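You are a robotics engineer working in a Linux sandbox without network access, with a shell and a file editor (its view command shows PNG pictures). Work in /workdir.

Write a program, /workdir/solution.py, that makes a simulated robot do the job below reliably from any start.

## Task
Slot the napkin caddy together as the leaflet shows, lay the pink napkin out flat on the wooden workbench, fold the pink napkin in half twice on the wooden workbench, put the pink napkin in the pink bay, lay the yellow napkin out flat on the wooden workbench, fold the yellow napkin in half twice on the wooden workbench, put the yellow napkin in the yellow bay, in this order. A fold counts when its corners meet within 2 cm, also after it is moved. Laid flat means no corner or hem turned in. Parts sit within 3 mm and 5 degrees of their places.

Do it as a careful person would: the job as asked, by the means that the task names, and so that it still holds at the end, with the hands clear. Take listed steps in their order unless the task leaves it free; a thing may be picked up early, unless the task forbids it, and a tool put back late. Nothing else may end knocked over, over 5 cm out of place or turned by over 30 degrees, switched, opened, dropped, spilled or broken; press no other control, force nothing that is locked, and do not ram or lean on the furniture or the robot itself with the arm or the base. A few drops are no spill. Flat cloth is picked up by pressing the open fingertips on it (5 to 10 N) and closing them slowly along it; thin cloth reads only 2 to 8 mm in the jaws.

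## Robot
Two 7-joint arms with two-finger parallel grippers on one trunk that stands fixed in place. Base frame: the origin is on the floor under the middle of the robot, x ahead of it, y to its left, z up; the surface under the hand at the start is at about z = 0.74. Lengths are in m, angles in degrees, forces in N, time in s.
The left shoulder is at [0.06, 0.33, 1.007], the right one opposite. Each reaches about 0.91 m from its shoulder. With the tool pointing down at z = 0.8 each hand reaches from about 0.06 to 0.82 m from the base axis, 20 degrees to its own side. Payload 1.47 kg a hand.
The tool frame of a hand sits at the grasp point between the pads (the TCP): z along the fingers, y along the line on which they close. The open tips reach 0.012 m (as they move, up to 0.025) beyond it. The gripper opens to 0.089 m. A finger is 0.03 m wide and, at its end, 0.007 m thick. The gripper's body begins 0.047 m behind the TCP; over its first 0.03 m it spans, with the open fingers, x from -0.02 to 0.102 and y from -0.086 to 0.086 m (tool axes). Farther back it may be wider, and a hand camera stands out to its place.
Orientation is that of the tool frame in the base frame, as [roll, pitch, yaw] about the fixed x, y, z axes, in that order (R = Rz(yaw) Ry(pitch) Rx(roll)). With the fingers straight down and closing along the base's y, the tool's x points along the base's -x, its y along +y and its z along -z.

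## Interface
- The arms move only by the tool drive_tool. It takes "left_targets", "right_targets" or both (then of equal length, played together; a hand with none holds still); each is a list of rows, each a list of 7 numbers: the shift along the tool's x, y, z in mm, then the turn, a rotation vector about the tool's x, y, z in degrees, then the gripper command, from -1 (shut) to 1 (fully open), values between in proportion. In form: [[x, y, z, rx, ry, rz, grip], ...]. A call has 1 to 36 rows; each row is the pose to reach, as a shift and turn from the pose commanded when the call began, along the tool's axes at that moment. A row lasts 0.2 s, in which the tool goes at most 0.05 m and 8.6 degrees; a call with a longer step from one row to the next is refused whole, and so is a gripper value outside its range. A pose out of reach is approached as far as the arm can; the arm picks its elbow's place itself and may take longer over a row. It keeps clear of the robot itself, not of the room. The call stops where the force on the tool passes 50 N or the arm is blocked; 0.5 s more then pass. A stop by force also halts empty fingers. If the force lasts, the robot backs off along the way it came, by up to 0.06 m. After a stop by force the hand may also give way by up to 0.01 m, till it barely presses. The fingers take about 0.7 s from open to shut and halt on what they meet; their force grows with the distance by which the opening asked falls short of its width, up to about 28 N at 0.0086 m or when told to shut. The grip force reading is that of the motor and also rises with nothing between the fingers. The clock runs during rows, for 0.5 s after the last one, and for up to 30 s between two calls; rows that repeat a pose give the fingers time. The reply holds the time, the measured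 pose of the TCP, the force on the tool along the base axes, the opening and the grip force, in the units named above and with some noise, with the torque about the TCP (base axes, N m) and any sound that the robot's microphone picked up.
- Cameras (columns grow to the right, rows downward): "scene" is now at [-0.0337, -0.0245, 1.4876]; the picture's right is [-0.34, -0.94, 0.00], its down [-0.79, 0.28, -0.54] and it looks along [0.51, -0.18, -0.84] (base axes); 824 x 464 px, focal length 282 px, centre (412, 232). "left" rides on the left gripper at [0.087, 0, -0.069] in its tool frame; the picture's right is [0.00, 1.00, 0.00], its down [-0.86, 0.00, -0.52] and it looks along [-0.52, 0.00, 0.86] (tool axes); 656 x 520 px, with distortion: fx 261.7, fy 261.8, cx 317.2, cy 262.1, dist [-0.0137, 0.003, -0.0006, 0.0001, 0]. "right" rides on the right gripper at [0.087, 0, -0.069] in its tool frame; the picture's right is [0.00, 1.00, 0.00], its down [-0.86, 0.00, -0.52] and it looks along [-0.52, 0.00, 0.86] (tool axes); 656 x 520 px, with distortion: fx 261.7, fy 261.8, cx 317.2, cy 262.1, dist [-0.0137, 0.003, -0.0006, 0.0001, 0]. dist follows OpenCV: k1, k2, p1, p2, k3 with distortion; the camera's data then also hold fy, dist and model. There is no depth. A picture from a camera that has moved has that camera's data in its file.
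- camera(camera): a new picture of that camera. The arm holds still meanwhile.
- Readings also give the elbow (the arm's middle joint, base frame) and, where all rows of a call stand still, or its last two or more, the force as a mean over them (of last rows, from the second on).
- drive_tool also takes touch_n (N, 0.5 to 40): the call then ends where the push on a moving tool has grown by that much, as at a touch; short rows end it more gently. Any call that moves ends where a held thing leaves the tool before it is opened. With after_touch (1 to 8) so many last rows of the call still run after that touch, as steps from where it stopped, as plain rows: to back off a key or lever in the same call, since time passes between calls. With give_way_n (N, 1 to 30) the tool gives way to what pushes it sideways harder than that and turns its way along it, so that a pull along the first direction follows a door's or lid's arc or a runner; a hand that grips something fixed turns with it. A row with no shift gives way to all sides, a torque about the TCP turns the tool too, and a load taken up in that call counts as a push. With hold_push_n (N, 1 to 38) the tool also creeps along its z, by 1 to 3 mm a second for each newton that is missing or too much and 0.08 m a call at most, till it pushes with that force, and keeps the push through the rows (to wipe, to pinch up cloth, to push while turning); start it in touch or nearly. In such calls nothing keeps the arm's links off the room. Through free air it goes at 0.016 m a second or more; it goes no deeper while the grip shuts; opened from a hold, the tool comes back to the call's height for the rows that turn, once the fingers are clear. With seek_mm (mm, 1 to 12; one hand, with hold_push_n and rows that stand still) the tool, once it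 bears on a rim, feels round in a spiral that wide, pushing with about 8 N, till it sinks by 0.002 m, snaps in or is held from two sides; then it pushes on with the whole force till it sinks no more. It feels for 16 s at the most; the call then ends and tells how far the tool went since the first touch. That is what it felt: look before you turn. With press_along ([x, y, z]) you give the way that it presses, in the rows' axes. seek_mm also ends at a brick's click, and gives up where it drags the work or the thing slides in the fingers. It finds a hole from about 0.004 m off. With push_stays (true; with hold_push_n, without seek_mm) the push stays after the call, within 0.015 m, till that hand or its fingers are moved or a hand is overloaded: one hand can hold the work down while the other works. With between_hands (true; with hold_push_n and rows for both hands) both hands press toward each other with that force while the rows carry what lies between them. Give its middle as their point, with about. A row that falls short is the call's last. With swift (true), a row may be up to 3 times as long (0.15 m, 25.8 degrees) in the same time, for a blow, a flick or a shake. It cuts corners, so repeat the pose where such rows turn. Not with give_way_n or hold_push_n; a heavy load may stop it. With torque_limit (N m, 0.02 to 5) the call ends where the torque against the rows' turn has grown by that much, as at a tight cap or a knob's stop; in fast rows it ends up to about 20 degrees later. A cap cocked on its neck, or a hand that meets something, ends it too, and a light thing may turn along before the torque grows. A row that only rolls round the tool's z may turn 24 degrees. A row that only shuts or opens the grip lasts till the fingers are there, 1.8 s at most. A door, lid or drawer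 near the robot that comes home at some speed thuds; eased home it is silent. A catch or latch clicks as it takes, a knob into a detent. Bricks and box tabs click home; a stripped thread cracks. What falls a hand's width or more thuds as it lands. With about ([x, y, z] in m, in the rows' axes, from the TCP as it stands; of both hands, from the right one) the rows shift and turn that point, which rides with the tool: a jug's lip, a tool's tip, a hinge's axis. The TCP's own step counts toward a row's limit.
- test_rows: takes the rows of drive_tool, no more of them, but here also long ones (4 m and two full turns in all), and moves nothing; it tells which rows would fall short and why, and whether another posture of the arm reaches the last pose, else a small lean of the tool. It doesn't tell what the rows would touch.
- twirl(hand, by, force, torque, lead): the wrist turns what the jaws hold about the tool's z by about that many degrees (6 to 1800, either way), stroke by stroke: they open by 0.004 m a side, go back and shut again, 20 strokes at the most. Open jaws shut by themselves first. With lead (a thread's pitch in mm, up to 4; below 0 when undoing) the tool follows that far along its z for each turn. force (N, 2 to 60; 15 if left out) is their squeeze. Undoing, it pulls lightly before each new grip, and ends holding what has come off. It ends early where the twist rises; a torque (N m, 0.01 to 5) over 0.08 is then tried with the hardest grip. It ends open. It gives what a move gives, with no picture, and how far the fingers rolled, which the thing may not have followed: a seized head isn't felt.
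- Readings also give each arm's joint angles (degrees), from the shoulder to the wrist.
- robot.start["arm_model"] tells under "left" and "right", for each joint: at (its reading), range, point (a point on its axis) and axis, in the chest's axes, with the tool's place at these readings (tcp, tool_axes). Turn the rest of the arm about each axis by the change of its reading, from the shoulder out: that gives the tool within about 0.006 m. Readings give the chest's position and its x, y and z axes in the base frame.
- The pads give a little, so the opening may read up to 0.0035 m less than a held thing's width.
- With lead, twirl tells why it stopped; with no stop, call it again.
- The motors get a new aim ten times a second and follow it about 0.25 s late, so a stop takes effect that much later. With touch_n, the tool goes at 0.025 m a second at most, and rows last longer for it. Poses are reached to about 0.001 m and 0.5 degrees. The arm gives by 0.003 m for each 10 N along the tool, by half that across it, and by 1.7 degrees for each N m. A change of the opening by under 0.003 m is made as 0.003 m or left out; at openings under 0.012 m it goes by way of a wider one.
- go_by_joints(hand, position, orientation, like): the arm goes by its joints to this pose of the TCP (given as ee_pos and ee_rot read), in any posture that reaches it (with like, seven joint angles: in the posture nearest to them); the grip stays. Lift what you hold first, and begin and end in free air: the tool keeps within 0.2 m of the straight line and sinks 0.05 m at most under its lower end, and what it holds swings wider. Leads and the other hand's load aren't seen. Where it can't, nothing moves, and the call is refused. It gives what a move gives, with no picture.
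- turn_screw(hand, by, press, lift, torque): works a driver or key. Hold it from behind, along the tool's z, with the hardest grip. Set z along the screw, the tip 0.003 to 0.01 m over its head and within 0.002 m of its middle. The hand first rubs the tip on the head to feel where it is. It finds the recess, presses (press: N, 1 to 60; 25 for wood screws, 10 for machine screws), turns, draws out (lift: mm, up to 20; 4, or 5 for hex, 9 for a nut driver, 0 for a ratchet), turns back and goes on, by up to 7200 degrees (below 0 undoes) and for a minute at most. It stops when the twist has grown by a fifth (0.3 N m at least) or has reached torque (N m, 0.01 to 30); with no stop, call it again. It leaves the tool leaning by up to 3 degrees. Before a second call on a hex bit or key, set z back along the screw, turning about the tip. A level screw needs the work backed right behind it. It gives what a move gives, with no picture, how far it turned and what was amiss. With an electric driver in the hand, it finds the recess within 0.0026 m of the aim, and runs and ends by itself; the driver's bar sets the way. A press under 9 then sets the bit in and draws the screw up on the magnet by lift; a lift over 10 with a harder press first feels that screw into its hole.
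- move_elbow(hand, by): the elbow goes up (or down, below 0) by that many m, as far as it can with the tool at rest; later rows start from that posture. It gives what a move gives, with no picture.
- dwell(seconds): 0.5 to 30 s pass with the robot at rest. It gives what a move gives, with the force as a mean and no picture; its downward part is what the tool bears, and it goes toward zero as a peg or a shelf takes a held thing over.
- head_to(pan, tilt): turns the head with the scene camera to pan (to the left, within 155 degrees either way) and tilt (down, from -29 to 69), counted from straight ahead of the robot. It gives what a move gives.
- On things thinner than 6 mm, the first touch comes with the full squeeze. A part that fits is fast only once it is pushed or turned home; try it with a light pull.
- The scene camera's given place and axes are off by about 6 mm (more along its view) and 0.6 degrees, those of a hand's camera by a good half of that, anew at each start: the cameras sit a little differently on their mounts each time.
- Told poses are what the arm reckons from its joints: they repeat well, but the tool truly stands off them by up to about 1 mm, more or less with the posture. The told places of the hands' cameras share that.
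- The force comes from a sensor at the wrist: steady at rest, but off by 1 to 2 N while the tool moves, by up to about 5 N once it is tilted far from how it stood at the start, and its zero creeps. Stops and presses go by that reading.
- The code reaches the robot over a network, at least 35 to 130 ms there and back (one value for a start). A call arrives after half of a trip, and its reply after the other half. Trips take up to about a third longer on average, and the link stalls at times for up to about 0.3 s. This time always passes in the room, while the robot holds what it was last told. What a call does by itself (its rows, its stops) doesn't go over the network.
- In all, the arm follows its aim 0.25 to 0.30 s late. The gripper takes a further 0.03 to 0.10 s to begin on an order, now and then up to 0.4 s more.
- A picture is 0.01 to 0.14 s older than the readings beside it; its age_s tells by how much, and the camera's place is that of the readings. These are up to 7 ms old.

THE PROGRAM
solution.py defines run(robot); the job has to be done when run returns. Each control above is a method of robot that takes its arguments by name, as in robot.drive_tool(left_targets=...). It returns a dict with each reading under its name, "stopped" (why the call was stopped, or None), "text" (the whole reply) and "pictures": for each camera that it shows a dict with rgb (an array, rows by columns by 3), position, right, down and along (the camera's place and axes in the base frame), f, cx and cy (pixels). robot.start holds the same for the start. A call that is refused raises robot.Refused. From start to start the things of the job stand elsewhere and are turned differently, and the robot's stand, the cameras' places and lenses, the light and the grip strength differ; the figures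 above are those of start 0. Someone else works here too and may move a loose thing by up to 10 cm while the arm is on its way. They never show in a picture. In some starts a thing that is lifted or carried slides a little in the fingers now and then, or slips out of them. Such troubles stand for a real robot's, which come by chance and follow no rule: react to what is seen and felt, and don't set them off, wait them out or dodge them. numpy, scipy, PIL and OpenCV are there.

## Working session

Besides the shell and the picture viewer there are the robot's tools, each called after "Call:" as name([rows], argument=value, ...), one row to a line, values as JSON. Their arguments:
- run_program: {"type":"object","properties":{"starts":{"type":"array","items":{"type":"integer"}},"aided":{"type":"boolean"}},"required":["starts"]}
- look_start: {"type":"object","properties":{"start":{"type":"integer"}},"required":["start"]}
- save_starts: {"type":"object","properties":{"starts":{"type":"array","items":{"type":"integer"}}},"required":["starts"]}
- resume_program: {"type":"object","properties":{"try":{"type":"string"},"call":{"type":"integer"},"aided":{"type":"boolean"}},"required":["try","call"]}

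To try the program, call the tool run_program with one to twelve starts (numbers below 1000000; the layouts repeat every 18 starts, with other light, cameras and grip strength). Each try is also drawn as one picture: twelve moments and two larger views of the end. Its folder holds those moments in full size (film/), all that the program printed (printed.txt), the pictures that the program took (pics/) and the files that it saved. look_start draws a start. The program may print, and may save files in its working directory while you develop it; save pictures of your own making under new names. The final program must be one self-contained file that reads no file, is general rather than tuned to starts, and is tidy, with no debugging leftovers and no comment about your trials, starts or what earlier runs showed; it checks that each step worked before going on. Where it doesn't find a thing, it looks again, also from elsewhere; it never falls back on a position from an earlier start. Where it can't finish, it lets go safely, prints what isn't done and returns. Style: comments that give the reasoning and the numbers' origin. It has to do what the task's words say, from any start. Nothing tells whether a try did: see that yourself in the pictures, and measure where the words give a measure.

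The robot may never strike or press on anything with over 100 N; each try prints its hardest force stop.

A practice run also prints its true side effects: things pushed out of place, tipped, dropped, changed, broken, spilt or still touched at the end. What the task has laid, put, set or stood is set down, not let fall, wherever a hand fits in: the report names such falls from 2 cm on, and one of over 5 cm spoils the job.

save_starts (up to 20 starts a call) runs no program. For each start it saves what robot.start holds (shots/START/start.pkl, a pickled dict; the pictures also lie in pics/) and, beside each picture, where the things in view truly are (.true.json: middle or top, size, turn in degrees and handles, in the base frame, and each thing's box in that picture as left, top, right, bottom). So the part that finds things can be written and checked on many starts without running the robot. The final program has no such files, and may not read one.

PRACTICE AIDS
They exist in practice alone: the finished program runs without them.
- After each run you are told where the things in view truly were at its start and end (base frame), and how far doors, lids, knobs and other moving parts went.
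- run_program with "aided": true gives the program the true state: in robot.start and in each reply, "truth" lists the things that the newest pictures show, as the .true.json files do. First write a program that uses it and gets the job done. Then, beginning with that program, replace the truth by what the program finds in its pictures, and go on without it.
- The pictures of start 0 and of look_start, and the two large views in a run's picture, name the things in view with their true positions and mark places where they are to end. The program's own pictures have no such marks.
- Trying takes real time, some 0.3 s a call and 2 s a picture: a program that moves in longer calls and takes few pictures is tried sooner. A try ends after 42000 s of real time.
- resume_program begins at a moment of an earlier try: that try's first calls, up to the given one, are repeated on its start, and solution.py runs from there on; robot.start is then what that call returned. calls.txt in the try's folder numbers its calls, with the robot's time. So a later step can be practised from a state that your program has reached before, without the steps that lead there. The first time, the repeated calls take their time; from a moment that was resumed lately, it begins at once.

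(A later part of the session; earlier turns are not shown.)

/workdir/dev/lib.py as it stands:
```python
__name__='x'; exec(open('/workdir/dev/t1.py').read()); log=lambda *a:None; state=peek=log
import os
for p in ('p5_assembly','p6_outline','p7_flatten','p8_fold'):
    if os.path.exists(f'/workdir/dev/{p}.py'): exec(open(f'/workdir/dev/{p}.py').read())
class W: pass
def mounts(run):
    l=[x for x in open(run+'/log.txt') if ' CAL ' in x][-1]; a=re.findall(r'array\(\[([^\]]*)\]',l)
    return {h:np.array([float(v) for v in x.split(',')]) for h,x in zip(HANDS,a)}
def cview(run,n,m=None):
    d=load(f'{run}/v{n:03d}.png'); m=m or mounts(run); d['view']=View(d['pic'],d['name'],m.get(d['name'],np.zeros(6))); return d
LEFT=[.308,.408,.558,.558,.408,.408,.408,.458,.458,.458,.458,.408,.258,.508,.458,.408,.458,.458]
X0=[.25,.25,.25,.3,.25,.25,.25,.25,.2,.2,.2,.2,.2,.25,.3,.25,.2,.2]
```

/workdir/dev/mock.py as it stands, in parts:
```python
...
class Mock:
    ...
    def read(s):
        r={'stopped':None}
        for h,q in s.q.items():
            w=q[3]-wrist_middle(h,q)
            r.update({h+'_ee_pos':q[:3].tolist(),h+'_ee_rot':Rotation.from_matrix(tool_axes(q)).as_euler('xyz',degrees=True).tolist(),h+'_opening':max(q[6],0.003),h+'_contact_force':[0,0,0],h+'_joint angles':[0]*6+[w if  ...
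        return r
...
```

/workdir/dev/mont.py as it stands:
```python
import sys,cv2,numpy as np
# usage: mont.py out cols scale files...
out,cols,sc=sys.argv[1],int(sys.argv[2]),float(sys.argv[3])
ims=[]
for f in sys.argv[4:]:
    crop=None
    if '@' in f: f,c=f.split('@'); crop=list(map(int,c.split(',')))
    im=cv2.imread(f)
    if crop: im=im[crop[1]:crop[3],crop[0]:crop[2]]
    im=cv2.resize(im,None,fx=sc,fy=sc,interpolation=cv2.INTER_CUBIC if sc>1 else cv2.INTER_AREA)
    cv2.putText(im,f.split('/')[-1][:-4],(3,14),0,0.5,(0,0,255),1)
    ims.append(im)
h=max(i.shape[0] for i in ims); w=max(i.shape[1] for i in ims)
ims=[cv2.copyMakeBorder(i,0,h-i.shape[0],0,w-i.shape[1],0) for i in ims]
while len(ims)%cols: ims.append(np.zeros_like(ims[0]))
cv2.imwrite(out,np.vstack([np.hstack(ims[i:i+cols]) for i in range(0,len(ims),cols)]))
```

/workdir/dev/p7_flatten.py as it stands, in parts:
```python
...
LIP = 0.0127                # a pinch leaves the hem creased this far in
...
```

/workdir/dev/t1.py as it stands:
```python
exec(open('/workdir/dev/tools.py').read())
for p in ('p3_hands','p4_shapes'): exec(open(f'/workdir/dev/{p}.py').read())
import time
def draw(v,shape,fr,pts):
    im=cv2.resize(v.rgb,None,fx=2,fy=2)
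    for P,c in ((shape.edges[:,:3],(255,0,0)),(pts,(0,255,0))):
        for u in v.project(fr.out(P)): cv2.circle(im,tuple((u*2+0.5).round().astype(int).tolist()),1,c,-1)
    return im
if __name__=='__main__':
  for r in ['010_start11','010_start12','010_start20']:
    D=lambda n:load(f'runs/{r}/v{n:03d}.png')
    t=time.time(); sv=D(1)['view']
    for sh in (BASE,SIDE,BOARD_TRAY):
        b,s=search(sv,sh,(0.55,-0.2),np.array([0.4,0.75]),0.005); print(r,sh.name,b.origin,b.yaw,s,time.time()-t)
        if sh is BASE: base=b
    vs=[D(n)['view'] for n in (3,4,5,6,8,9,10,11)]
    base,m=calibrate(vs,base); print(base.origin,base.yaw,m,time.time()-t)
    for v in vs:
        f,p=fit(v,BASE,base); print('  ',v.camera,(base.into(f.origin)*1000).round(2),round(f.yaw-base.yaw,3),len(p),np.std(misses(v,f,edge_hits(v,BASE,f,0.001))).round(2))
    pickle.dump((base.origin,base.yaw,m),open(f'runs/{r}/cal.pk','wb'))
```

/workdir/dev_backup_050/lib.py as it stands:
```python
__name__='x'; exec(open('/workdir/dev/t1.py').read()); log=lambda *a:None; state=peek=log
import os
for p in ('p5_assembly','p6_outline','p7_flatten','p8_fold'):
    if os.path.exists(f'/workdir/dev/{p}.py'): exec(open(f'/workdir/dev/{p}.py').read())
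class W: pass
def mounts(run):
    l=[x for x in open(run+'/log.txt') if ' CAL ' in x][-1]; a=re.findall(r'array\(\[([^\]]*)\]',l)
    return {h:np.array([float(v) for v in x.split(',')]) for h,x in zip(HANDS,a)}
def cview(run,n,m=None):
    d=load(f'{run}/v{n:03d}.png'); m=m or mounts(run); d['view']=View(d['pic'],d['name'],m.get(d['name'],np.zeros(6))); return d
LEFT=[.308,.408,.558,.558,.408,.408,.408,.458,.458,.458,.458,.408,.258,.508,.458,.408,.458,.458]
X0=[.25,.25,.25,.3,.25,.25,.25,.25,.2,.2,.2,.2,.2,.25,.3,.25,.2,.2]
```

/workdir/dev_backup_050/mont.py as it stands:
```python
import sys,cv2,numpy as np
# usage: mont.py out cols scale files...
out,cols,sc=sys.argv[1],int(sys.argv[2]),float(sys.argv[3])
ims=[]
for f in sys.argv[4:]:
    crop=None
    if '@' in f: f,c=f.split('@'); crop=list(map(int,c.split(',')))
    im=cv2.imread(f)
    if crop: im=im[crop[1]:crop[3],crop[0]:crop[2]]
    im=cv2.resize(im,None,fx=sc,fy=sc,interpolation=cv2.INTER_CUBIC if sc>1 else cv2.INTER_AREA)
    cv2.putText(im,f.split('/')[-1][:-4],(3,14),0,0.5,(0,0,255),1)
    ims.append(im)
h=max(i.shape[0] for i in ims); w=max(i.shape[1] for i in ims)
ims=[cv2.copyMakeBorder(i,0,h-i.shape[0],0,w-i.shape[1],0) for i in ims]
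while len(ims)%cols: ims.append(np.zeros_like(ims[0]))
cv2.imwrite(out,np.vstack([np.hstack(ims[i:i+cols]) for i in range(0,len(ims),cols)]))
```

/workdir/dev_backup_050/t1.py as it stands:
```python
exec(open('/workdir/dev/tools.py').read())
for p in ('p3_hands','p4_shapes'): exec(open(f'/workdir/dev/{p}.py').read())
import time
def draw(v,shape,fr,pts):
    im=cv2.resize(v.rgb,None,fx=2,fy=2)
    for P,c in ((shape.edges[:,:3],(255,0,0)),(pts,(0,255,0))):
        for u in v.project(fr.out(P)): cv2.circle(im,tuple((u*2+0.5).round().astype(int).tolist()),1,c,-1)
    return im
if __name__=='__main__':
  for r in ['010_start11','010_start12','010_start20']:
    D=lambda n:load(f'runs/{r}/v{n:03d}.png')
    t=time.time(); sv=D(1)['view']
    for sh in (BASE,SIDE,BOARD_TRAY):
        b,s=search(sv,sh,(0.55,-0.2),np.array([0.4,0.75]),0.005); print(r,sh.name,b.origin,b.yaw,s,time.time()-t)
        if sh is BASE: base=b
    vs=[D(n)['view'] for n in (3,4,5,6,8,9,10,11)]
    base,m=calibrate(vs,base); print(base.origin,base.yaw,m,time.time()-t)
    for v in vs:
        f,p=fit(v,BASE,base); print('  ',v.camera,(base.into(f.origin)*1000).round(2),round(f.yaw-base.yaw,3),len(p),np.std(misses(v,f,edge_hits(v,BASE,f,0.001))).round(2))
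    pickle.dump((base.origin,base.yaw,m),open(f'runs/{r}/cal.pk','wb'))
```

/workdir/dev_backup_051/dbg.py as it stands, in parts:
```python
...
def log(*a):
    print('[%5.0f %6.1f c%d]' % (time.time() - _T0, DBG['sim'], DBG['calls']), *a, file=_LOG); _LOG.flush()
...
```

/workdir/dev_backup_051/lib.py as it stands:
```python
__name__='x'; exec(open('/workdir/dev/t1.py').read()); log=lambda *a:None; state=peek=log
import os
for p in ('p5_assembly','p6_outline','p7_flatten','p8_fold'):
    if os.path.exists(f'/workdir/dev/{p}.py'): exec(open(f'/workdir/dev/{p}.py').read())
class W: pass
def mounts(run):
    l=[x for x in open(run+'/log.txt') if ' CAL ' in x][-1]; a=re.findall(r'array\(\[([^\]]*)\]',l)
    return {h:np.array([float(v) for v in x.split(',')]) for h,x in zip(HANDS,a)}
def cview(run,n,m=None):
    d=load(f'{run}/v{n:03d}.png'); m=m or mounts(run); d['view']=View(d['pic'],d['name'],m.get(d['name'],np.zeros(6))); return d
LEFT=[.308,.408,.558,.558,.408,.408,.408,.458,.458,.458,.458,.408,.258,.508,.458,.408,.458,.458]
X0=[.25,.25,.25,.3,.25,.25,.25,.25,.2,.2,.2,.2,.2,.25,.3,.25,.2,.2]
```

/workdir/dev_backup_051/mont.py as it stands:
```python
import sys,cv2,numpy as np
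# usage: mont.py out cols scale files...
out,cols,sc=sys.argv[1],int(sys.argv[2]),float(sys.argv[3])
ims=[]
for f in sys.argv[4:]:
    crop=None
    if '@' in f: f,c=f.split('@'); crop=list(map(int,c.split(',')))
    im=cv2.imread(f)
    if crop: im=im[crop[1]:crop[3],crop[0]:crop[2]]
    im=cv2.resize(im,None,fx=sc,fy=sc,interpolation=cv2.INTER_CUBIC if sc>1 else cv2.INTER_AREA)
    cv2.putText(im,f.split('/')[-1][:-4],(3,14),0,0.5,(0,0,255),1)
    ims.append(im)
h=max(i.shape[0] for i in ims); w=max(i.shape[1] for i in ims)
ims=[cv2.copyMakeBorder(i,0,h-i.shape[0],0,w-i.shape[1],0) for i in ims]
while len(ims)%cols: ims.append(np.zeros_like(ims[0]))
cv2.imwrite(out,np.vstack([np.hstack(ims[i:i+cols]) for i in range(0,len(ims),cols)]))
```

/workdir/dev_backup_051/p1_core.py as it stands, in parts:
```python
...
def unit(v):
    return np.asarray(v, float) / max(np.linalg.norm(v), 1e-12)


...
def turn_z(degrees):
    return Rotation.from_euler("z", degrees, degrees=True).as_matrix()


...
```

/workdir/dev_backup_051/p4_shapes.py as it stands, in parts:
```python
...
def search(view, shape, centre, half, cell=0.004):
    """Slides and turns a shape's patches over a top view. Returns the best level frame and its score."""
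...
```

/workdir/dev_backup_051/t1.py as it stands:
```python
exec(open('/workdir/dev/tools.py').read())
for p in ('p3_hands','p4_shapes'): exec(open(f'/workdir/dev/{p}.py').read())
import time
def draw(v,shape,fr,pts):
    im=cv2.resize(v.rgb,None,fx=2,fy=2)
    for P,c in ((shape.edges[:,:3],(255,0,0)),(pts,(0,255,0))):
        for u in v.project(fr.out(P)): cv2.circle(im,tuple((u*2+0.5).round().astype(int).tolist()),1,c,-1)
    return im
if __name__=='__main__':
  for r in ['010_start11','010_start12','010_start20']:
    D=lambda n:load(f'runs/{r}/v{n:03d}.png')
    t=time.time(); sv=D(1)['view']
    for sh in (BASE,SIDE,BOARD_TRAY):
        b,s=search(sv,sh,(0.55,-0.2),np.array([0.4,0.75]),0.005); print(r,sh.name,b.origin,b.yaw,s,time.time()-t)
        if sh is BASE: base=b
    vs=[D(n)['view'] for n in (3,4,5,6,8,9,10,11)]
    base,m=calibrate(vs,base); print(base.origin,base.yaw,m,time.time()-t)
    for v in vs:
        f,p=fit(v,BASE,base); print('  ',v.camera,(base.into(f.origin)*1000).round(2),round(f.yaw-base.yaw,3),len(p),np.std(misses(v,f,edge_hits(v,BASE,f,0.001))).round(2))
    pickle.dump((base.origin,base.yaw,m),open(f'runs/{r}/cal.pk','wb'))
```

```bash
cd /workdir && cat dev/zoomc.py; python3 dev/mont.py dev/v.png 3 0.8 runs/052_start109/v057.png runs/052_start113/v056.png runs/052_start109/v072.png runs/052_start109/v058.png@170,40,480,290 runs/052_start113/v057.png@170,40,480,290 runs/052_start109/v073.png@170,40,480,290
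```

```text
exec(open('/workdir/dev/lib.py').read())
# zoomc.py px half run:colour:n,... : raw-picture zoom round the true corners (mean), labelled
px=int(sys.argv[1]); half=float(sys.argv[2]); ims=[]
for a in sys.argv[3:]:
    r,col,ns=a.split(':'); r='/workdir/runs/'+r.replace('_','_start'); m=mounts(r) if ' CAL ' in open(r+'/log.txt').read() else {'x':0}
    for n in ns.split(','):
        d=cview(r,int(n),m); T=thing(d,{'p':'pink','y':'yellow'}[col]+' napkin'); v=d['view']
        if T is None: ims.append(cv2.resize(v.rgb[20:480,88:548],(px,px))); continue
        c=np.array(T['own_corners']); mid=np.median(c,0); u=v.project(mid); h=half*262/np.linalg.norm(mid-v.frame.origin); k=px/2/h
        im=cv2.warpAffine(v.rgb,np.array([[k,0,px/2-k*u[0]],[0,k,px/2-k*u[1]]]),(px,px),flags=cv2.INTER_CUBIC)
        for i,p in enumerate(c):
            q=tuple(int(x) for x in (v.project(p)-u)*k+px/2); cv2.circle(im,q,2,(0,0,255),-1); cv2.putText(im,'%d:%d'%(i,round((p[2]-c[:,2].min())*1000)),(q[0]+3,q[1]-3),0,0.4,(0,0,255),1)
        cv2.putText(im,'%s v%s'%(a.split(':')[0][-3:],n),(2,px-4),0,0.45,(0,255,0),1); ims.append(im)
n=1800//px; grid([ims[i:i+n] for i in range(0,len(ims),n)],'/workdir/dev/v.png')
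```

View /workdir/dev/v.png

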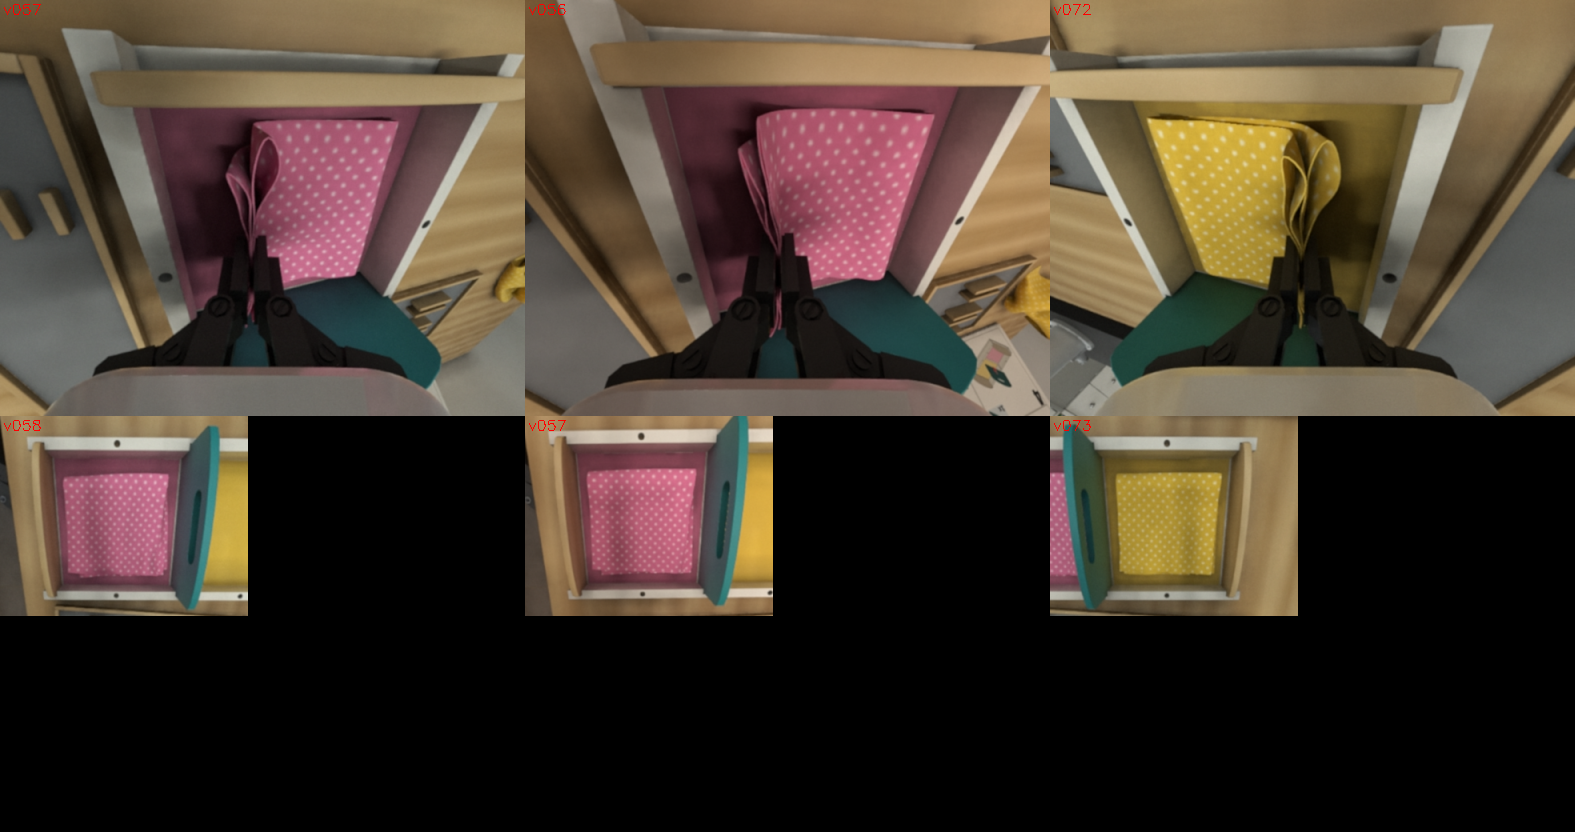

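```bash
cd /workdir && cat > dev/f5.py <<'EOF'
exec(open('/workdir/dev/lib.py').read())
import ast
# f5.py runs : fold 1: movement of each corner (after - before, in the square's axes), and the flat napkin's corners vs the fitted rectangle
f=lambda v:','.join('%d'%round(x) for x in v)
num=lambda s:[float(x) for x in re.findall(r'-?\d+\.?\d*(?:e-?\d+)?',s)]
for r in sys.argv[1:]:
    stage=None
    for l in open(r+'/log.txt'):
        if ' pic v' in l: pic=int(l.split('pic v')[1][:3])
        if ' RECT ' in l: R=num(l.split('RECT')[1])
        if ' LIP ' in l: lip=num(l.split('LIP')[1])
        m=re.search(r'STATE (\w+).* d \[[^\]]*\] (\[\[.*\]\])',l)
        if not m: continue
        t=m.group(1); c=np.array(ast.literal_eval(m.group(2)))*1000
        if t=='FLAT':
            far=np.argsort(-c[:,0]); o=sorted(far[:2],key=lambda i:-c[i,1])+sorted(far[2:],key=lambda i:-c[i,1]); stage=1; p0=pic
            M=turn_z(R[2]); O=np.array([R[0]*1000,R[1]*1000,741]); F=(c[o]-O)@M; size=R[3:5]
        elif stage and t=='seen':
            stage=None; G=(c[o]-O)@M; I=np.array([[127,127,0],[127,-127,0],[-127,127,0],[-127,-127,0]]); J=I*[0,1,0]+[-127,0,0]
            print(r[-3:],'v%d'%p0,f(size),'lip',f(np.array(lip)*1e4),'| before',*[n+' '+f(x) for n,x in zip('ABCD',F-I)],'| after',*[n+' '+f(x) for n,x in zip('ABCD',G-J)])
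EOF
python3 dev/f5.py runs/052_start1{09,10,11,12,13,14,15,16,17,18,19} runs/051_start{90,91,93,95,98,101,106} | cut -c1-220
```

```text
109 v48 248,256 lip 16,16 | before A -6,-1,9 B -2,0,10 C 4,3,0 D 5,3,4 | after A 3,1,0 B 0,1,7 C 4,3,0 D 5,2,4
109 v65 252,254 lip 16,16 | before A -7,-1,10 B -4,0,9 C -1,1,0 D 3,2,0 | after A 1,-2,1 B 0,-1,0 C 0,1,0 D 4,2,0
110 v51 254,253 lip 16,16 | before A -1,-2,8 B -2,-1,3 C 2,0,2 D 5,1,3 | after A 0,-2,3 B 6,1,5 C 0,-1,0 D 5,0,0
110 v73 255,251 lip 16,16 | before A 3,-2,3 B -2,3,8 C 3,-3,1 D 0,-2,0 | after A 4,-1,8 B 1,3,10 C 3,-3,0 D -1,-2,0
111 v46 250,251 lip 17,17 | before A 1,-4,7 B -3,6,14 C 6,0,0 D 5,3,5 | after A 2,-4,2 B 1,0,4 C 6,-1,0 D 4,3,4
111 v64 248,254 lip 17,17 | before A -4,-1,9 B -3,3,10 C 5,-6,0 D 4,-1,0 | after A 3,0,1 B 1,3,2 C 4,-6,0 D 5,-3,0
112 v58 251,254 lip 15,15 | before A -4,1,9 B -2,11,0 C 4,-7,1 D 0,3,6 | after A 4,1,0 B 14,16,9 C 3,-7,3 D 1,3,6
112 v75 250,250 lip 0,15 | before A 1,1,2 B -4,5,9 C 7,-6,0 D -1,-1,0 | after A 6,3,11 B -1,6,1 C 7,-9,0 D 2,-1,0
113 v49 250,255 lip 16,16 | before A -5,3,12 B -4,2,10 C 3,-2,0 D 7,1,9 | after A 1,4,0 B 1,2,7 C 2,-2,0 D 3,1,6
113 v64 253,254 lip 16,16 | before A -4,0,9 B -5,5,8 C 1,-7,0 D -1,1,7 | after A 0,0,0 B -3,6,2 C 2,-13,0 D 8,-7,6
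114 v44 249,251 lip 4,16 | before A -2,-1,0 B -4,13,15 C 2,1,0 D 3,3,0 | after A 106,-32,13 B 21,6,20 C 68,36,0 D 2,46,0
114 v49 253,253 lip 16,16 | before A -4,2,11 B -6,0,11 C 5,0,6 D 2,4,0 | after A -2,3,0 B 0,0,0 C 4,0,0 D 2,4,0
114 v78 249,253 lip 0,16 | before A 0,1,0 B 0,8,0 C 8,-3,11 D 0,2,5 | after A 12,-1,10 B 12,16,9 C 12,-1,9 D 0,3,5
115 v45 252,251 lip 15,15 | before A -6,-4,10 B -7,5,14 C 1,-2,0 D 5,3,11 | after A 0,-3,6 B 1,-1,2 C 1,0,0 D 4,1,1
115 v60 249,254 lip 15,15 | before A -5,0,10 B -1,5,9 C 4,-10,0 D 3,-3,0 | after A 2,1,3 B 2,5,1 C 1,-9,0 D 3,-3,0
116 v68 252,252 lip 15,20 | before A 0,3,0 B 3,12,0 C 5,-2,4 D 6,0,-1 | after A 13,-1,14 B -4,17,4 C 6,-22,2 D 26,-19,3
116 v74 250,255 lip 15,15 | before A 5,-1,2 B -2,2,10 C 7,3,9 D 12,7,13 | after A -13,-13,9 B 0,3,0 C 25,23,6 D 2,24,4
116 v88 251,254 lip 0,20 | before A 4,0,4 B -5,11,13 C 7,-4,0 D 4,1,-1 | after A -3,-1,-17 B 9,13,-21 C 15,-3,0 D 17,-5,0
117 v45 253,256 lip 15,15 | before A -5,3,11 B -8,10,17 C 6,-1,10 D 3,-1,0 | after A 0,-1,5 B -1,1,0 C 1,-4,4 D 5,-4,0
117 v60 250,254 lip 15,15 | before A -6,-2,10 B 0,2,2 C 3,0,0 D 7,6,0 | after A 0,-2,0 B 2,1,1 C 2,1,0 D 7,6,0
118 v43 252,253 lip 16,16 | before A 3,-5,0 B -1,0,1 C 5,-1,0 D 4,3,13 | after A 3,-18,19 B 2,1,5 C 1,-3,0 D 6,-1,1
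118 v59 254,254 lip 16,16 | before A -3,0,10 B -4,-2,11 C 4,-8,0 D 2,-2,0 | after A 1,0,0 B 0,-1,0 C 5,-8,0 D 3,-4,0
119 v56 252,256 lip 17,17 | before A -4,-12,5 B -7,-1,9 C 6,3,6 D 4,5,14 | after A 3,-17,12 B 0,-1,6 C 7,3,5 D 1,4,5
119 v71 251,252 lip 17,17 | before A -3,-3,10 B -4,0,7 C 2,-6,0 D -4,0,0 | after A 1,0,4 B -1,0,5 C 4,-10,0 D 3,-4,0
t90 v47 251,254 lip 0,16 | before A 2,1,0 B -7,8,14 C 2,-3,-1 D 3,-1,10 | after A 66,-10,2 B 11,12,25 C 11,0,0 D 9,0,11
t90 v59 252,251 lip 20,16 | before A 3,-3,0 B -2,2,6 C 8,-11,7 D 5,2,9 | after A -10,-3,13 B -2,2,5 C 12,-2,5 D 5,8,4
t90 v74 250,255 lip 16,16 | before A -4,2,10 B -5,3,10 C 13,-6,12 D 3,0,0 | after A 3,2,8 B 1,2,1 C 8,-4,6 D 2,0,0
t91 v53 250,253 lip 15,15 | before A -5,3,10 B 0,2,9 C 4,-4,0 D 4,0,1 | after A 2,2,0 B 1,1,2 C 4,-3,0 D 4,0,2
t91 v69 252,253 lip 15,0 | before A -11,-4,15 B 0,1,0 C 0,1,0 D 6,0,0 | after A -1,-4,1 B 5,0,9 C 0,0,0 D 8,1,0
t91 v88 249,256 lip 15,15 | before A -6,2,11 B -5,2,10 C 3,-1,0 D 3,-1,9 | after A 4,1,0 B 2,2,5 C 2,-1,0 D 2,-2,5
t93 v49 249,254 lip 17,17 | before A -3,-2,10 B -7,3,15 C 1,-3,7 D 4,-2,0 | after A 0,-2,0 B 0,1,3 C 1,-1,0 D 4,-3,0
t93 v70 249,254 lip 17,17 | before A -7,-5,14 B -3,-1,9 C 2,3,0 D 3,-1,0 | after A 0,-1,0 B 4,1,1 C 3,5,0 D 4,2,0
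t93 v84 251,252 lip 17,17 | before A 2,-6,0 B -12,3,12 C 3,1,0 D 0,4,10 | after A 3,-4,10 B 1,2,9 C 3,1,0 D 0,2,8
t95 v47 250,255 lip 16,16 | before A -2,-2,11 B -2,-3,11 C 2,-1,0 D 4,-3,0 | after A -1,-2,0 B 2,-3,0 C 2,0,0 D 4,-3,0
t95 v56 250,251 lip 16,16 | before A -2,-3,11 B 3,-3,6 C 4,-1,2 D 2,2,0 | after A 1,-5,6 B 2,1,9 C 4,-1,0 D 1,2,0
t95 v71 249,250 lip 16,16 | before A -5,-11,9 B 1,-3,5 C -1,0,1 D 9,2,0 | after A 1,-8,1 B 2,-5,4 C -1,0,0 D 8,2,0
t98 v44 250,253 lip 8,16 | before A 3,-1,0 B -6,4,12 C 6,-3,-1 D 8,-1,9 | after A 4,-2,-1 B 0,3,6 C 7,-2,-1 D 4,-1,5
t98 v60 252,251 lip 12,16 | before A -3,-4,7 B -2,3,10 C 0,-1,-5 D 8,4,-1 | after A 4,-1,6 B 4,2,-2 C 8,8,0 D 6,11,-1
101 v66 251,253 lip 17,17 | before A -5,-4,9 B -5,-4,7 C 1,-1,0 D 1,8,10 | after A 0,-2,1 B 3,-3,8 C -1,-2,0 D -1,3,6
101 v82 252,253 lip 0,17 | before A 1,-5,0 B -6,-2,10 C 2,0,0 D 2,-1,0 | after A 1,-3,13 B 0,1,1 C 0,2,0 D 2,3,0
106 v51 252,253 lip 18,18 | before A -5,-4,3 B -3,5,7 C 1,1,0 D 1,0,0 | after A 15,-7,11 B 2,5,2 C 0,1,0 D 2,2,0
106 v67 251,253 lip 18,18 | before A -3,1,10 B -7,4,12 C 6,-3,9 D -1,0,6 | after A 0,2,7 B -2,1,5 C 3,-3,5 D 0,-1,6
```

```bash
cd /workdir && cat > dev/f6.py <<'EOF'
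exec(open('/workdir/dev/lib.py').read())
import ast
# f6.py runs : corners of the last pictures before FLAT, in the far hem's axes: C-A-(-254,0), D-B-(-254,0), hem lengths
f=lambda v:','.join('%d'%round(x) for x in v)
num=lambda s:[float(x) for x in re.findall(r'-?\d+\.?\d*(?:e-?\d+)?',s)]
for r in sys.argv[1:]:
    hist=[]; act=''
    for l in open(r+'/log.txt'):
        if ' pic v' in l: pic=int(l.split('pic v')[1][:3])
        if ' SPACE ' in l: sp=num(l.split('SPACE')[1].replace('float64',''))[:4]
        if ' TWO ' in l: act+=l.split(' TWO ')[1][0]
        if ' ONE ' in l: act+='1'
        if ' IRON ' in l: act+='i'
        m=re.search(r'STATE (\w+).* d \[[^\]]*\] (\[\[.*\]\])',l)
        if not m: continue
        t=m.group(1); c=np.array(ast.literal_eval(m.group(2)))*1000
        if t=='FLAT':
            far=np.argsort(-c[:,0]); o=sorted(far[:2],key=lambda i:-c[i,1])+sorted(far[2:],key=lambda i:-c[i,1])
            k=max(i for i,h in enumerate(hist) if 'F' in h[0]); print(r[-3:],'v%d'%pic,'near %.2f'%sp[0],end=' ')
            for a,h in hist[k:]:
                A,B,C,D=h[o]; print('|',a if len(a)<3 else 'i%d'%len(a),'x%.0f'%((C[0]+D[0])/2-sp[0]*1000),'shear %.0f'%(np.degrees(np.arcsin(unit((A-B+C-D)[:2])@unit((A-C+B-D)[:2])))*4.43),'dy',f([C[1]-A[1],D[1]-B[1]]),'L',f([np.linalg.norm((A-B)[:2]),np.linalg.norm((C-D)[:2])]),'z',f(h[o,2]-741),end=' ')
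            print(); hist=[]
        elif t=='seen': hist.append((act,c)); act=''
EOF
python3 dev/f6.py runs/052_start1{09,10,11,12,13,14,15,17,18,19} | cut -c1-260
```

```text
109 v48 near 0.25 | F x27 shear -4 dy -5,-4 L 253,252 z 11,11,0,7 | i4 x25 shear -5 dy -5,-5 L 253,253 z 9,10,0,4 
109 v65 near 0.25 | F x17 shear -7 dy 6,5 L 252,253 z 10,11,0,0 | i4 x18 shear -7 dy 5,5 L 253,253 z 10,9,0,0 
110 v51 near 0.25 | F x32 shear 29 dy -14,-55 L 178,221 z 12,4,3,15 | i4 x28 shear 28 dy -14,-50 L 183,220 z 8,14,3,19 | i18 x24 shear -3 dy -10,-11 L 252,253 z 8,3,2,3 
110 v73 near 0.25 | F x13 shear 12 dy 3,-7 L 243,253 z 8,14,1,0 | i8 x14 shear 7 dy 1,-3 L 249,253 z 3,8,1,0 
111 v46 near 0.30 | F x19 shear 4 dy -3,-9 L 242,248 z 11,11,0,8 |  x13 shear 5 dy 2,-10 L 239,251 z 11,11,0,8 | i8 x12 shear 2 dy 1,-6 L 244,251 z 7,14,0,5 
111 v64 near 0.30 | F x18 shear 6 dy -9,-3 L 253,247 z 11,10,0,0 |  x13 shear 5 dy -6,-4 L 250,248 z 11,10,0,2 | i4 x8 shear 5 dy -5,-1 L 253,249 z 9,10,0,0 | i10 x9 shear 5 dy -2,-1 L 250,249 z 9,10,0,0 
112 v58 near 0.25 | F x27 shear 7 dy -32,-25 L 245,238 z 12,0,0,9 |  x24 shear 8 dy -26,-19 L 242,234 z 12,0,0,9 | i4 x23 shear 9 dy -20,-21 L 243,244 z 9,0,1,6 
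112 v75 near 0.25 | F x36 shear 18 dy 1,6 L 251,249 z 4,12,0,0 | i8 x43 shear 17 dy 3,5 L 245,243 z 4,10,0,0 | i16 x42 shear 14 dy 5,6 L 250,249 z 2,9,0,0 
113 v49 near 0.25 | F x25 shear -4 dy -7,-2 L 256,251 z 10,11,1,11 | i4 x24 shear 1 dy -8,-4 L 255,251 z 12,10,0,9 
113 v64 near 0.25 | F x17 shear 11 dy -11,-6 L 249,244 z 12,12,0,6 | i4 x18 shear 7 dy -6,-3 L 249,246 z 9,8,0,7 
114 v44 near 0.25 | F x29 shear 29 dy 16,-20 L 220,253 z 0,8,0,0 | i4 x28 shear 9 dy 12,-3 L 236,251 z 0,16,0,0 | i8 x30 shear 5 dy 14,2 L 240,252 z 0,15,0,0 
114 v49 near 0.25 | F x21 shear 0 dy -1,4 L 254,249 z 12,11,6,0 | i8 x21 shear 1 dy -1,5 L 256,250 z 11,11,6,0 
114 v78 near 0.25 | F x18 shear 15 dy -18,-25 L 243,250 z 0,0,14,10 | i4 x13 shear 9 dy -18,-20 L 247,249 z 0,0,11,5 
115 v45 near 0.25 | F x37 shear -21 dy -11,6 L 241,227 z 12,9,0,24 | i8 x28 shear -2 dy -11,-14 L 245,249 z 10,14,0,11 
115 v60 near 0.25 | F x20 shear 11 dy -9,-1 L 253,245 z 12,11,0,0 | i4 x21 shear 7 dy -4,-2 L 249,247 z 10,9,0,0 
117 v45 near 0.20 | F x30 shear 18 dy -13,-27 L 239,253 z 13,12,11,0 |  x21 shear 20 dy -6,-24 L 236,254 z 13,12,11,0 | i4 x17 shear 11 dy -5,-12 L 247,254 z 11,17,10,0 
117 v60 near 0.20 | F x20 shear -15 dy 5,3 L 248,249 z 11,5,0,0 | i4 x22 shear -8 dy 2,4 L 250,248 z 10,2,0,0 
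118 v43 near 0.20 | F x32 shear -26 dy 7,20 L 242,230 z 4,11,0,24 | i8 x23 shear -1 dy 1,0 L 249,250 z 0,1,0,13 
118 v59 near 0.20 | F x20 shear 9 dy -12,-3 L 254,245 z 12,11,0,0 | i4 x22 shear 9 dy -9,-3 L 255,249 z 10,11,0,0 | i10 x22 shear 7 dy -10,-2 L 256,248 z 10,11,0,0 
119 v56 near 0.20 | F x42 shear -30 dy 32,25 L 238,245 z 7,11,11,21 | i4 x28 shear -11 dy 30,19 L 240,251 z 1,9,6,14 | ii x28 shear -8 dy 27,19 L 244,251 z 5,9,6,14 
119 v71 near 0.20 | F x23 shear 13 dy -32,-16 L 254,237 z 12,9,0,0 | i4 x22 shear 4 dy -21,-17 L 252,247 z 10,7,0,0 
```

```bash
cd /workdir && grep -m2 " TWO " runs/052_start113/log.txt | cut -c1-400; grep -m1 " ONE " runs/052_start113/log.txt | cut -c1-300; cat > dev/f7.py <<'EOF'
exec(open('/workdir/dev/lib.py').read())
import ast
# f7.py runs : which corners each lay pinched (named as at FLAT), and which face was up afterwards (+ = as at FLAT)
f=lambda v:','.join('%d'%round(x) for x in v)
num=lambda s:[float(x) for x in re.findall(r'-?\d+\.?\d*(?:e-?\d+)?',s.replace('float64',''))]
def area(c): return np.cross(np.append((c[2]-c[0])[:2],0),np.append((c[3]-c[1])[:2],0))[2]/2/254**2
for r in sys.argv[1:]:
    ev=[]; last=None
    for l in open(r+'/log.txt'):
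        if ' pic v' in l: pic=int(l.split('pic v')[1][:3])
        if ' RECT ' in l: R=num(l.split('RECT')[1])
        if ' TWO ' in l:
            n=num(l.split(' TWO ')[1]); ev.append([l.split(' TWO ')[1][0]+'%d'%(round(n[-1]/30)*30),[np.array(n[0:2])*1000,np.array(n[5:7])*1000],last,None])
        if ' ONE ' in l:
            n=num(l.split(' ONE ')[1]); ev.append(['1',[np.array(n[1:3])*1000],last,None])
        m=re.search(r'STATE (\w+).* d \[[^\]]*\] (\[\[.*\]\])',l)
        if not m: continue
        t=m.group(1); c=np.array(ast.literal_eval(m.group(2)))*1000
        if t=='seen':
            last=c
            if ev and ev[-1][3] is None: ev[-1][3]=c
        if t=='FLAT':
            far=np.argsort(-c[:,0]); o=sorted(far[:2],key=lambda i:-c[i,1])+sorted(far[2:],key=lambda i:-c[i,1]); name=dict(zip(o,'ABCD'))
            M=turn_z(R[2]); O=np.array([R[0]*1000,R[1]*1000,741]); F=(c[o]-O)@M-np.array([[127,127,0],[127,-127,0],[-127,127,0],[-127,-127,0]])
            s=[]
            for k,spots,b,a in ev:
                w=''
                for p in spots:
                    d=np.linalg.norm(b[:,:2]-p,axis=1); w+=name[d.argmin()] if d.min()<45 else '.'
                s.append('%s:%s%+.1f'%(k,w,area(a)*np.sign(area(c))))
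            print(r[-3:],'v%d'%pic,' '.join(s),'=>',*[n+' '+f(x*[1,-1 if n in 'AC' else 1,1]) for n,x in zip('ABCD',F)]); ev=[]
EOF
python3 dev/f7.py runs/052_start1{09,10,11,12,13,14,15,16,17,18,19} runs/051_start{90,91,93,95,98,101,106} | cut -c1-250
```

```text
[ 1022  366.5 c235] TWO STRAIGHT {'left': (array([0.4635, 0.2989]), array([0.9437, 0.3307]), np.float64(289.3142317239732)), 'right': (array([0.5056, 0.1571]), array([0.9997, 0.0249]), np.float64(-268.57454326971754))} {'left': np.float64(270.0), 'right': np.float64(-270.0)} 16.538243892312153
[ 1258  405.7 c254] TWO FLIP {'left': (array([0.3235, 0.2819]), array([-0.9798, -0.2   ]), np.float64(281.53433071568725)), 'right': (array([0.3417, 0.1307]), array([-0.9441, -0.3295]), np.float64(-250.76027420693993))} {'left': np.float64(270.0), 'right': np.float64(-270.0)} 6.885546210412144
[  844  342.6 c222] ONE 0.0 left [0.3652 0.2495] 112.31445869842379 [np.float64(24.821573628141607), np.float64(2.507114929717801)] 202.66434427892975 -22.66434427892972
109 v48 1:D+0.4 1:D+0.1 S0:AD+0.3 F30:CD-0.6 F0:AB+0.9 => A -6,1,9 B -2,0,10 C 4,-3,0 D 5,3,4
109 v65 1:B+0.3 F0:CB-0.1 F30:AB+0.9 => A -7,1,10 B -4,0,9 C -1,-1,0 D 3,2,0
110 v51 1:.-0.1 S-30:AD+0.1 1:D-0.2 S0:CD-0.6 F30:AB+0.7 => A -1,2,8 B -2,-1,3 C 2,0,2 D 5,1,3
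110 v73 1:A+0.0 S0:CA+0.5 S0:CA+0.7 F0:DB-0.9 S0:DB-0.9 S0:DB-1.0 F90:AB+1.0 => A 3,2,3 B -2,3,8 C 3,3,1 D 0,-2,0
111 v46 1:D+0.3 S0:AD-0.1 1:B-0.3 S-30:.B-0.4 F60:AB+0.9 => A 1,4,7 B -3,6,14 C 6,0,0 D 5,3,5
111 v64 1:D-0.1 S0:CD-0.6 F0:AB+0.9 => A -4,1,9 B -3,3,10 C 5,6,0 D 4,-1,0
112 v58 1:C+0.1 S0:BC-0.0 1:B+0.1 S-30:AB+0.7 S0:AB+0.8 1:D+0.2 F0:CD-0.8 S0:CD-0.8 F0:AB+0.9 => A -4,-1,9 B -2,11,0 C 4,7,1 D 0,3,6
112 v75 S-30:AD-0.1 F-60:AB+0.9 => A 1,-1,2 B -4,5,9 C 7,6,0 D -1,-1,0
113 v49 1:.-0.2 S30:D.-0.3 F0:AB+0.4 F0:C.-0.9 S0:CD-1.0 F0:AB+0.9 => A -5,-3,12 B -4,2,10 C 3,2,0 D 7,1,9
113 v64 1:D-0.2 S-30:CD-0.7 F0:AB+0.9 => A -4,0,9 B -5,5,8 C 1,7,0 D -1,1,7
114 v44 1:B-0.2 F0:CB-0.2 F30:AB+0.9 => A -2,1,0 B -4,13,15 C 2,-1,0 D 3,3,0
114 v49 F-30:AB-0.5 F-60:AB+0.9 => A -4,-2,11 B -6,0,11 C 5,0,6 D 2,4,0
114 v78 S0:D.+0.1 F-30:DB-0.1 1:B-0.1 S30:C.-0.2 1:C-0.2 S0:.C+0.2 1:A+0.1 1:.+0.0 S0:A.+0.2 S0:A.+0.1 1:.+0.0 F0:CD-0.9 S0:CD-0.9 F0:AB+0.9 => A 0,-1,0 B 0,8,0 C 8,3,11 D 0,2,5
115 v45 1:D-0.1 S0:C.-0.2 1:B+0.0 S0:AB-0.4 F60:AB+0.8 => A -6,4,10 B -7,5,14 C 1,2,0 D 5,3,11
115 v60 1:.-0.2 S-30:CD-0.6 F0:AB+0.9 => A -5,0,10 B -1,5,9 C 4,10,0 D 3,-3,0
116 v68 1:A+0.3 S0:DA+0.5 F-60:DB-0.9 S0:DB-1.0 F90:AB+0.9 S0:AB+1.0 S90:CA+0.9 S90:DC+0.9 S0:DC+0.9 F90:AC-0.9 S0:AC-0.9 S0:AC-0.9 S90:BA-0.9 S90:DB-0.9 F90:AB+0.9 => A 0,-3,0 B 3,12,0 C 5,2,4 D 6,0,-1
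116 v74 S0:..-0.2 F0:AB+0.9 => A 5,1,2 B -2,2,10 C 7,-3,9 D 12,7,13
116 v88 S0:..+0.2 F0:DB-0.9 S0:DB-0.9 S90:CD-0.9 S0:CD-0.9 F0:AB+0.9 => A 4,0,4 B -5,11,13 C 7,4,0 D 4,1,-1
117 v45 1:B-0.3 S60:CD-1.0 F0:AB+0.9 => A -5,-3,11 B -8,10,17 C 6,1,10 D 3,-1,0
117 v60 F-30:AB-0.0 S0:..-0.1 F30:AB+0.9 => A -6,2,10 B 0,2,2 C 3,0,0 D 7,6,0
118 v43 1:D-0.1 S0:A.-0.3 F-60:AB+0.9 => A 3,5,0 B -1,0,1 C 5,1,0 D 4,3,13
118 v59 1:D-0.0 F0:.D-0.1 F0:AB+0.9 => A -3,0,10 B -4,-2,11 C 4,8,0 D 2,-2,0
119 v56 1:A-0.1 1:B-0.1 S-30:DB-0.8 S90:CD-0.8 F0:AB+0.8 => A -4,12,5 B -7,-1,9 C 6,-3,6 D 4,5,14
119 v71 1:D-0.0 S0:CD-0.5 F-30:AB+0.9 => A -3,3,10 B -4,0,7 C 2,6,0 D -4,0,0
t90 v47 1:.+0.1 S0:AD-0.1 1:.-0.2 S-30:DB-0.1 S60:CD-0.9 S0:CD-0.9 F0:AB+0.9 => A 2,-1,0 B -7,8,14 C 2,3,-1 D 3,-1,10
t90 v59 F0:CB-0.0 F0:..+0.2 F0:DB-0.9 1:.-0.2 S0:.D-0.5 F-30:AB+0.9 => A 3,3,0 B -2,2,6 C 8,11,7 D 5,2,9
t90 v74 1:.-0.1 S-30:CD-0.8 F0:AB+0.9 => A -4,-2,10 B -5,3,10 C 13,6,12 D 3,0,0
t91 v53 1:.+0.3 F0:.D-0.3 F-30:AB+0.9 => A -5,-3,10 B 0,2,9 C 4,4,0 D 4,0,1
t91 v69 1:.+0.2 F0:CB-0.0 F30:AB+0.9 => A -11,4,15 B 0,1,0 C 0,-1,0 D 6,0,0
t91 v88 S0:..+0.2 S0:..+0.1 S0:..+0.1 S0:..+0.1 S0:..+0.1 F0:CB-0.1 F0:..+0.0 S0:..+0.0 S0:..+0.0 S0:..-0.0 S0:..-0.0 F0:AB-0.0 S-30:CD-1.0 F0:AB+0.9 => A -6,-2,11 B -5,2,10 C 3,1,0 D 3,-1,9
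t93 v49 1:.-0.0 F0:CB+0.2 F60:DB-0.9 F90:AB+0.9 => A -3,2,10 B -7,3,15 C 1,3,7 D 4,-2,0
t93 v70 1:.+0.1 S0:AB+0.7 F0:CD-0.9 F0:AB+0.9 => A -7,5,14 B -3,-1,9 C 2,-3,0 D 3,-1,0
t93 v84 1:.-0.2 F-30:AD+0.4 F60:CD-0.8 F0:AB+0.9 => A 2,6,0 B -12,3,12 C 3,-1,0 D 0,4,10
t95 v47 1:.-0.2 S30:C.-0.3 F0:BD+0.4 F90:..-0.4 F0:AB+0.9 => A -2,2,11 B -2,-3,11 C 2,1,0 D 4,-3,0
t95 v56 S0:..-0.0 F0:DA-0.4 F60:AB+0.9 => A -2,3,11 B 3,-3,6 C 4,1,2 D 2,2,0
t95 v71 1:.-0.2 F0:AB+0.9 => A -5,11,9 B 1,-3,5 C -1,0,1 D 9,2,0
t98 v44 1:.-0.1 S0:CD-0.3 F-30:AB+0.9 => A 3,1,0 B -6,4,12 C 6,3,-1 D 8,-1,9
t98 v60 1:.-0.3 F30:AB+0.9 => A -3,4,7 B -2,3,10 C 0,1,-5 D 8,4,-1
101 v66 1:.+0.3 F30:CD-0.9 F0:AB+0.9 => A -5,4,9 B -5,-4,7 C 1,1,0 D 1,8,10
101 v82 1:.-0.2 F0:.D-0.1 F-30:AB+0.9 => A 1,5,0 B -6,-2,10 C 2,0,0 D 2,-1,0
106 v51 1:.+0.0 1:.-0.2 F30:AB+0.9 => A -5,4,3 B -3,5,7 C 1,-1,0 D 1,0,0
106 v67 1:.-0.3 S-30:CD-0.9 F0:AB+0.9 => A -3,-1,10 B -7,4,12 C 6,3,9 D -1,0,6
```

```bash
cd /workdir && grep -n -B8 -A14 -i "crimp" dev_backup_051/p8_fold.py | head -70; cat dev/lib.py; cat dev/mock.py | head -70
```

```text
__name__='x'; exec(open('/workdir/dev/t1.py').read()); log=lambda *a:None; state=peek=log
import os
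for p in ('p5_assembly','p6_outline','p7_flatten','p8_fold'):
    if os.path.exists(f'/workdir/dev/{p}.py'): exec(open(f'/workdir/dev/{p}.py').read())
class W: pass
def mounts(run):
    l=[x for x in open(run+'/log.txt') if ' CAL ' in x][-1]; a=re.findall(r'array\(\[([^\]]*)\]',l)
    return {h:np.array([float(v) for v in x.split(',')]) for h,x in zip(HANDS,a)}
def cview(run,n,m=None):
    d=load(f'{run}/v{n:03d}.png'); m=m or mounts(run); d['view']=View(d['pic'],d['name'],m.get(d['name'],np.zeros(6))); return d
LEFT=[.308,.408,.558,.558,.408,.408,.408,.458,.458,.458,.458,.408,.258,.508,.458,.408,.458,.458]
X0=[.25,.25,.25,.3,.25,.25,.25,.25,.2,.2,.2,.2,.2,.25,.3,.25,.2,.2]
exec(open('/workdir/dev/lib.py').read())
if os.path.exists('/workdir/dev/p9_run.py'): exec(open('/workdir/dev/p9_run.py').read())
LOGS=[]; log=lambda *a:LOGS.append(a)
class Refused(Exception): pass
class Mock:
    Refused=Refused
    def __init__(s):
        s.q={'left':pose((0.3,0.4),1.0,180,0,0,0.089),'right':pose((0.3,-0.4),1.0,-180,0,0,0.089)}; s.start=s.read(); s.worst={}; s.tag=''
    def read(s):
        r={'stopped':None}
        for h,q in s.q.items():
            w=q[3]-wrist_middle(h,q)
            r.update({h+'_ee_pos':q[:3].tolist(),h+'_ee_rot':Rotation.from_matrix(tool_axes(q)).as_euler('xyz',degrees=True).tolist(),h+'_opening':max(q[6],0.003),h+'_contact_force':[0,0,0],h+'_joint angles':[0]*6+[w if h=='left' else -w]})
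        return r
    def note(s,h,q):
        for k,v in (('reach',reach_left(h,q)),('room',room_left(h,q)),('wrist',168-abs(q[3]-wrist_middle(h,q)))):
            if v<s.worst.get((s.tag,h,k),(0,))[0]: s.worst[s.tag,h,k]=(round(v,3),q.round(3))
    def drive_tool(s,**k):
        for h in HANDS:
            rows=k.get(h+'_targets')
            if rows is None: continue
            assert 1<=len(rows)<=36
            q0=s.q[h].copy(); A=tool_axes(q0); P,Rp=q0[:3],A; q=q0
            for r in rows:
                p=q0[:3]+A@np.array(r[:3])/1000; R=A@Rotation.from_rotvec(r[3:6],degrees=True).as_matrix()
                assert np.linalg.norm(p-P)<=0.0501 and np.degrees(Rotation.from_matrix(Rp.T@R).magnitude())<=8.6,(r,s.tag)
                P,Rp=p,R; y,pi,ro=Rotation.from_matrix(R@FINGERS_DOWN).as_euler('ZYX',degrees=True)
                q=pose(p,p[2],q[3]+wrap(y-q[3]),pi,-ro,(r[6]+1)/2*FULL_GAP); s.note(h,q)
            s.q[h]=q
        return s.read()
    def go_by_joints(s,hand,position,orientation,like):
        y,pi,ro=Rotation.from_matrix(Rotation.from_euler('xyz',orientation,degrees=True).as_matrix()@FINGERS_DOWN).as_euler('ZYX',degrees=True)
        near=wrist_middle(hand,position)+(like[6] if hand=='left' else -like[6])
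        s.q[hand]=pose(position,position[2],near+wrap(y-near),pi,-ro,s.q[hand][6]); s.note(hand,s.q[hand]); return s.read()
    def dwell(s,seconds): return s.read()
class Rc:
    def __init__(s,m,size,yaw=0): s.middle=np.array(m,float); s.size=np.array(size,float); s.yaw=yaw; s.ahead=direction(yaw); s.left=direction(yaw+90); s.top=None
    def fits(s,*a): return True
    def end_spans(s,a): return np.array([0.127]*2)
if __name__=='x':
  import json
  RealRect=Rectangle
  for n in range(18):
    T=json.load(open(glob.glob(f'shots/{n}/**/*scene*.true.json',recursive=True)[0])); T=T if isinstance(T,list) else T.get('things',T); c=[t for t in T if t['name']=='napkin caddy'][0]
    r=Mock(); w=Worker(r); w.view=lambda cam:None; cyaw=[v for k,v in c.items() if 'turn' in k or 'yaw' in k][0]+90; w.caddy=Frame.level(c['centre'][:2],BASE_Z,cyaw)
    sp=Space(X0[n],X0[n]+0.3,w.caddy.xy[1]+0.37,LEFT[n]); size=[[HALF,NAPKIN]]
    def see_napkin(worker,colour,space,height=0.4):
        xy=worker.last_seen[colour]; worker.look('left',xy,height,wound('left',xy,180)); return Rc(xy,size[0])
    napkin_in_bay=lambda w,c,h:Rc(bay_of(w.caddy,c)[0],[HALF]*2); Rectangle=lambda o,y:o; bench_edge=lambda *a:None; base_in=lambda *a:None
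    for col in ('pink','yellow'):
        w.last_seen[col]=sp.middle; sq=Rc(sp.middle,[NAPKIN]*2); size[0]=[HALF,NAPKIN]
        r.tag='iron'; n0=len(LOGS); [iron(w,st+o*(HALF*1.41 if abs(o[0]*o[1])>0.1 else HALF),o) for st,o in strokes(sq,True,False)]; ok=[l[1][0] for l in LOGS[n0:] if l[0]=='IRON']
        r.tag='f1'; w.last_seen[col]=sp.middle-[0.064,0]; st=first_fold(w,col,sp,sq)
        r.tag='f2'; sq=second_fold(w,col,sp,st); size[0]=[HALF,HALF]; sq.size=np.array([HALF,HALF])
        r.tag='bay'+col; put_in_bay(w,col,sp,sq)
    print(n,round(cyaw),ok,r.worst)
```

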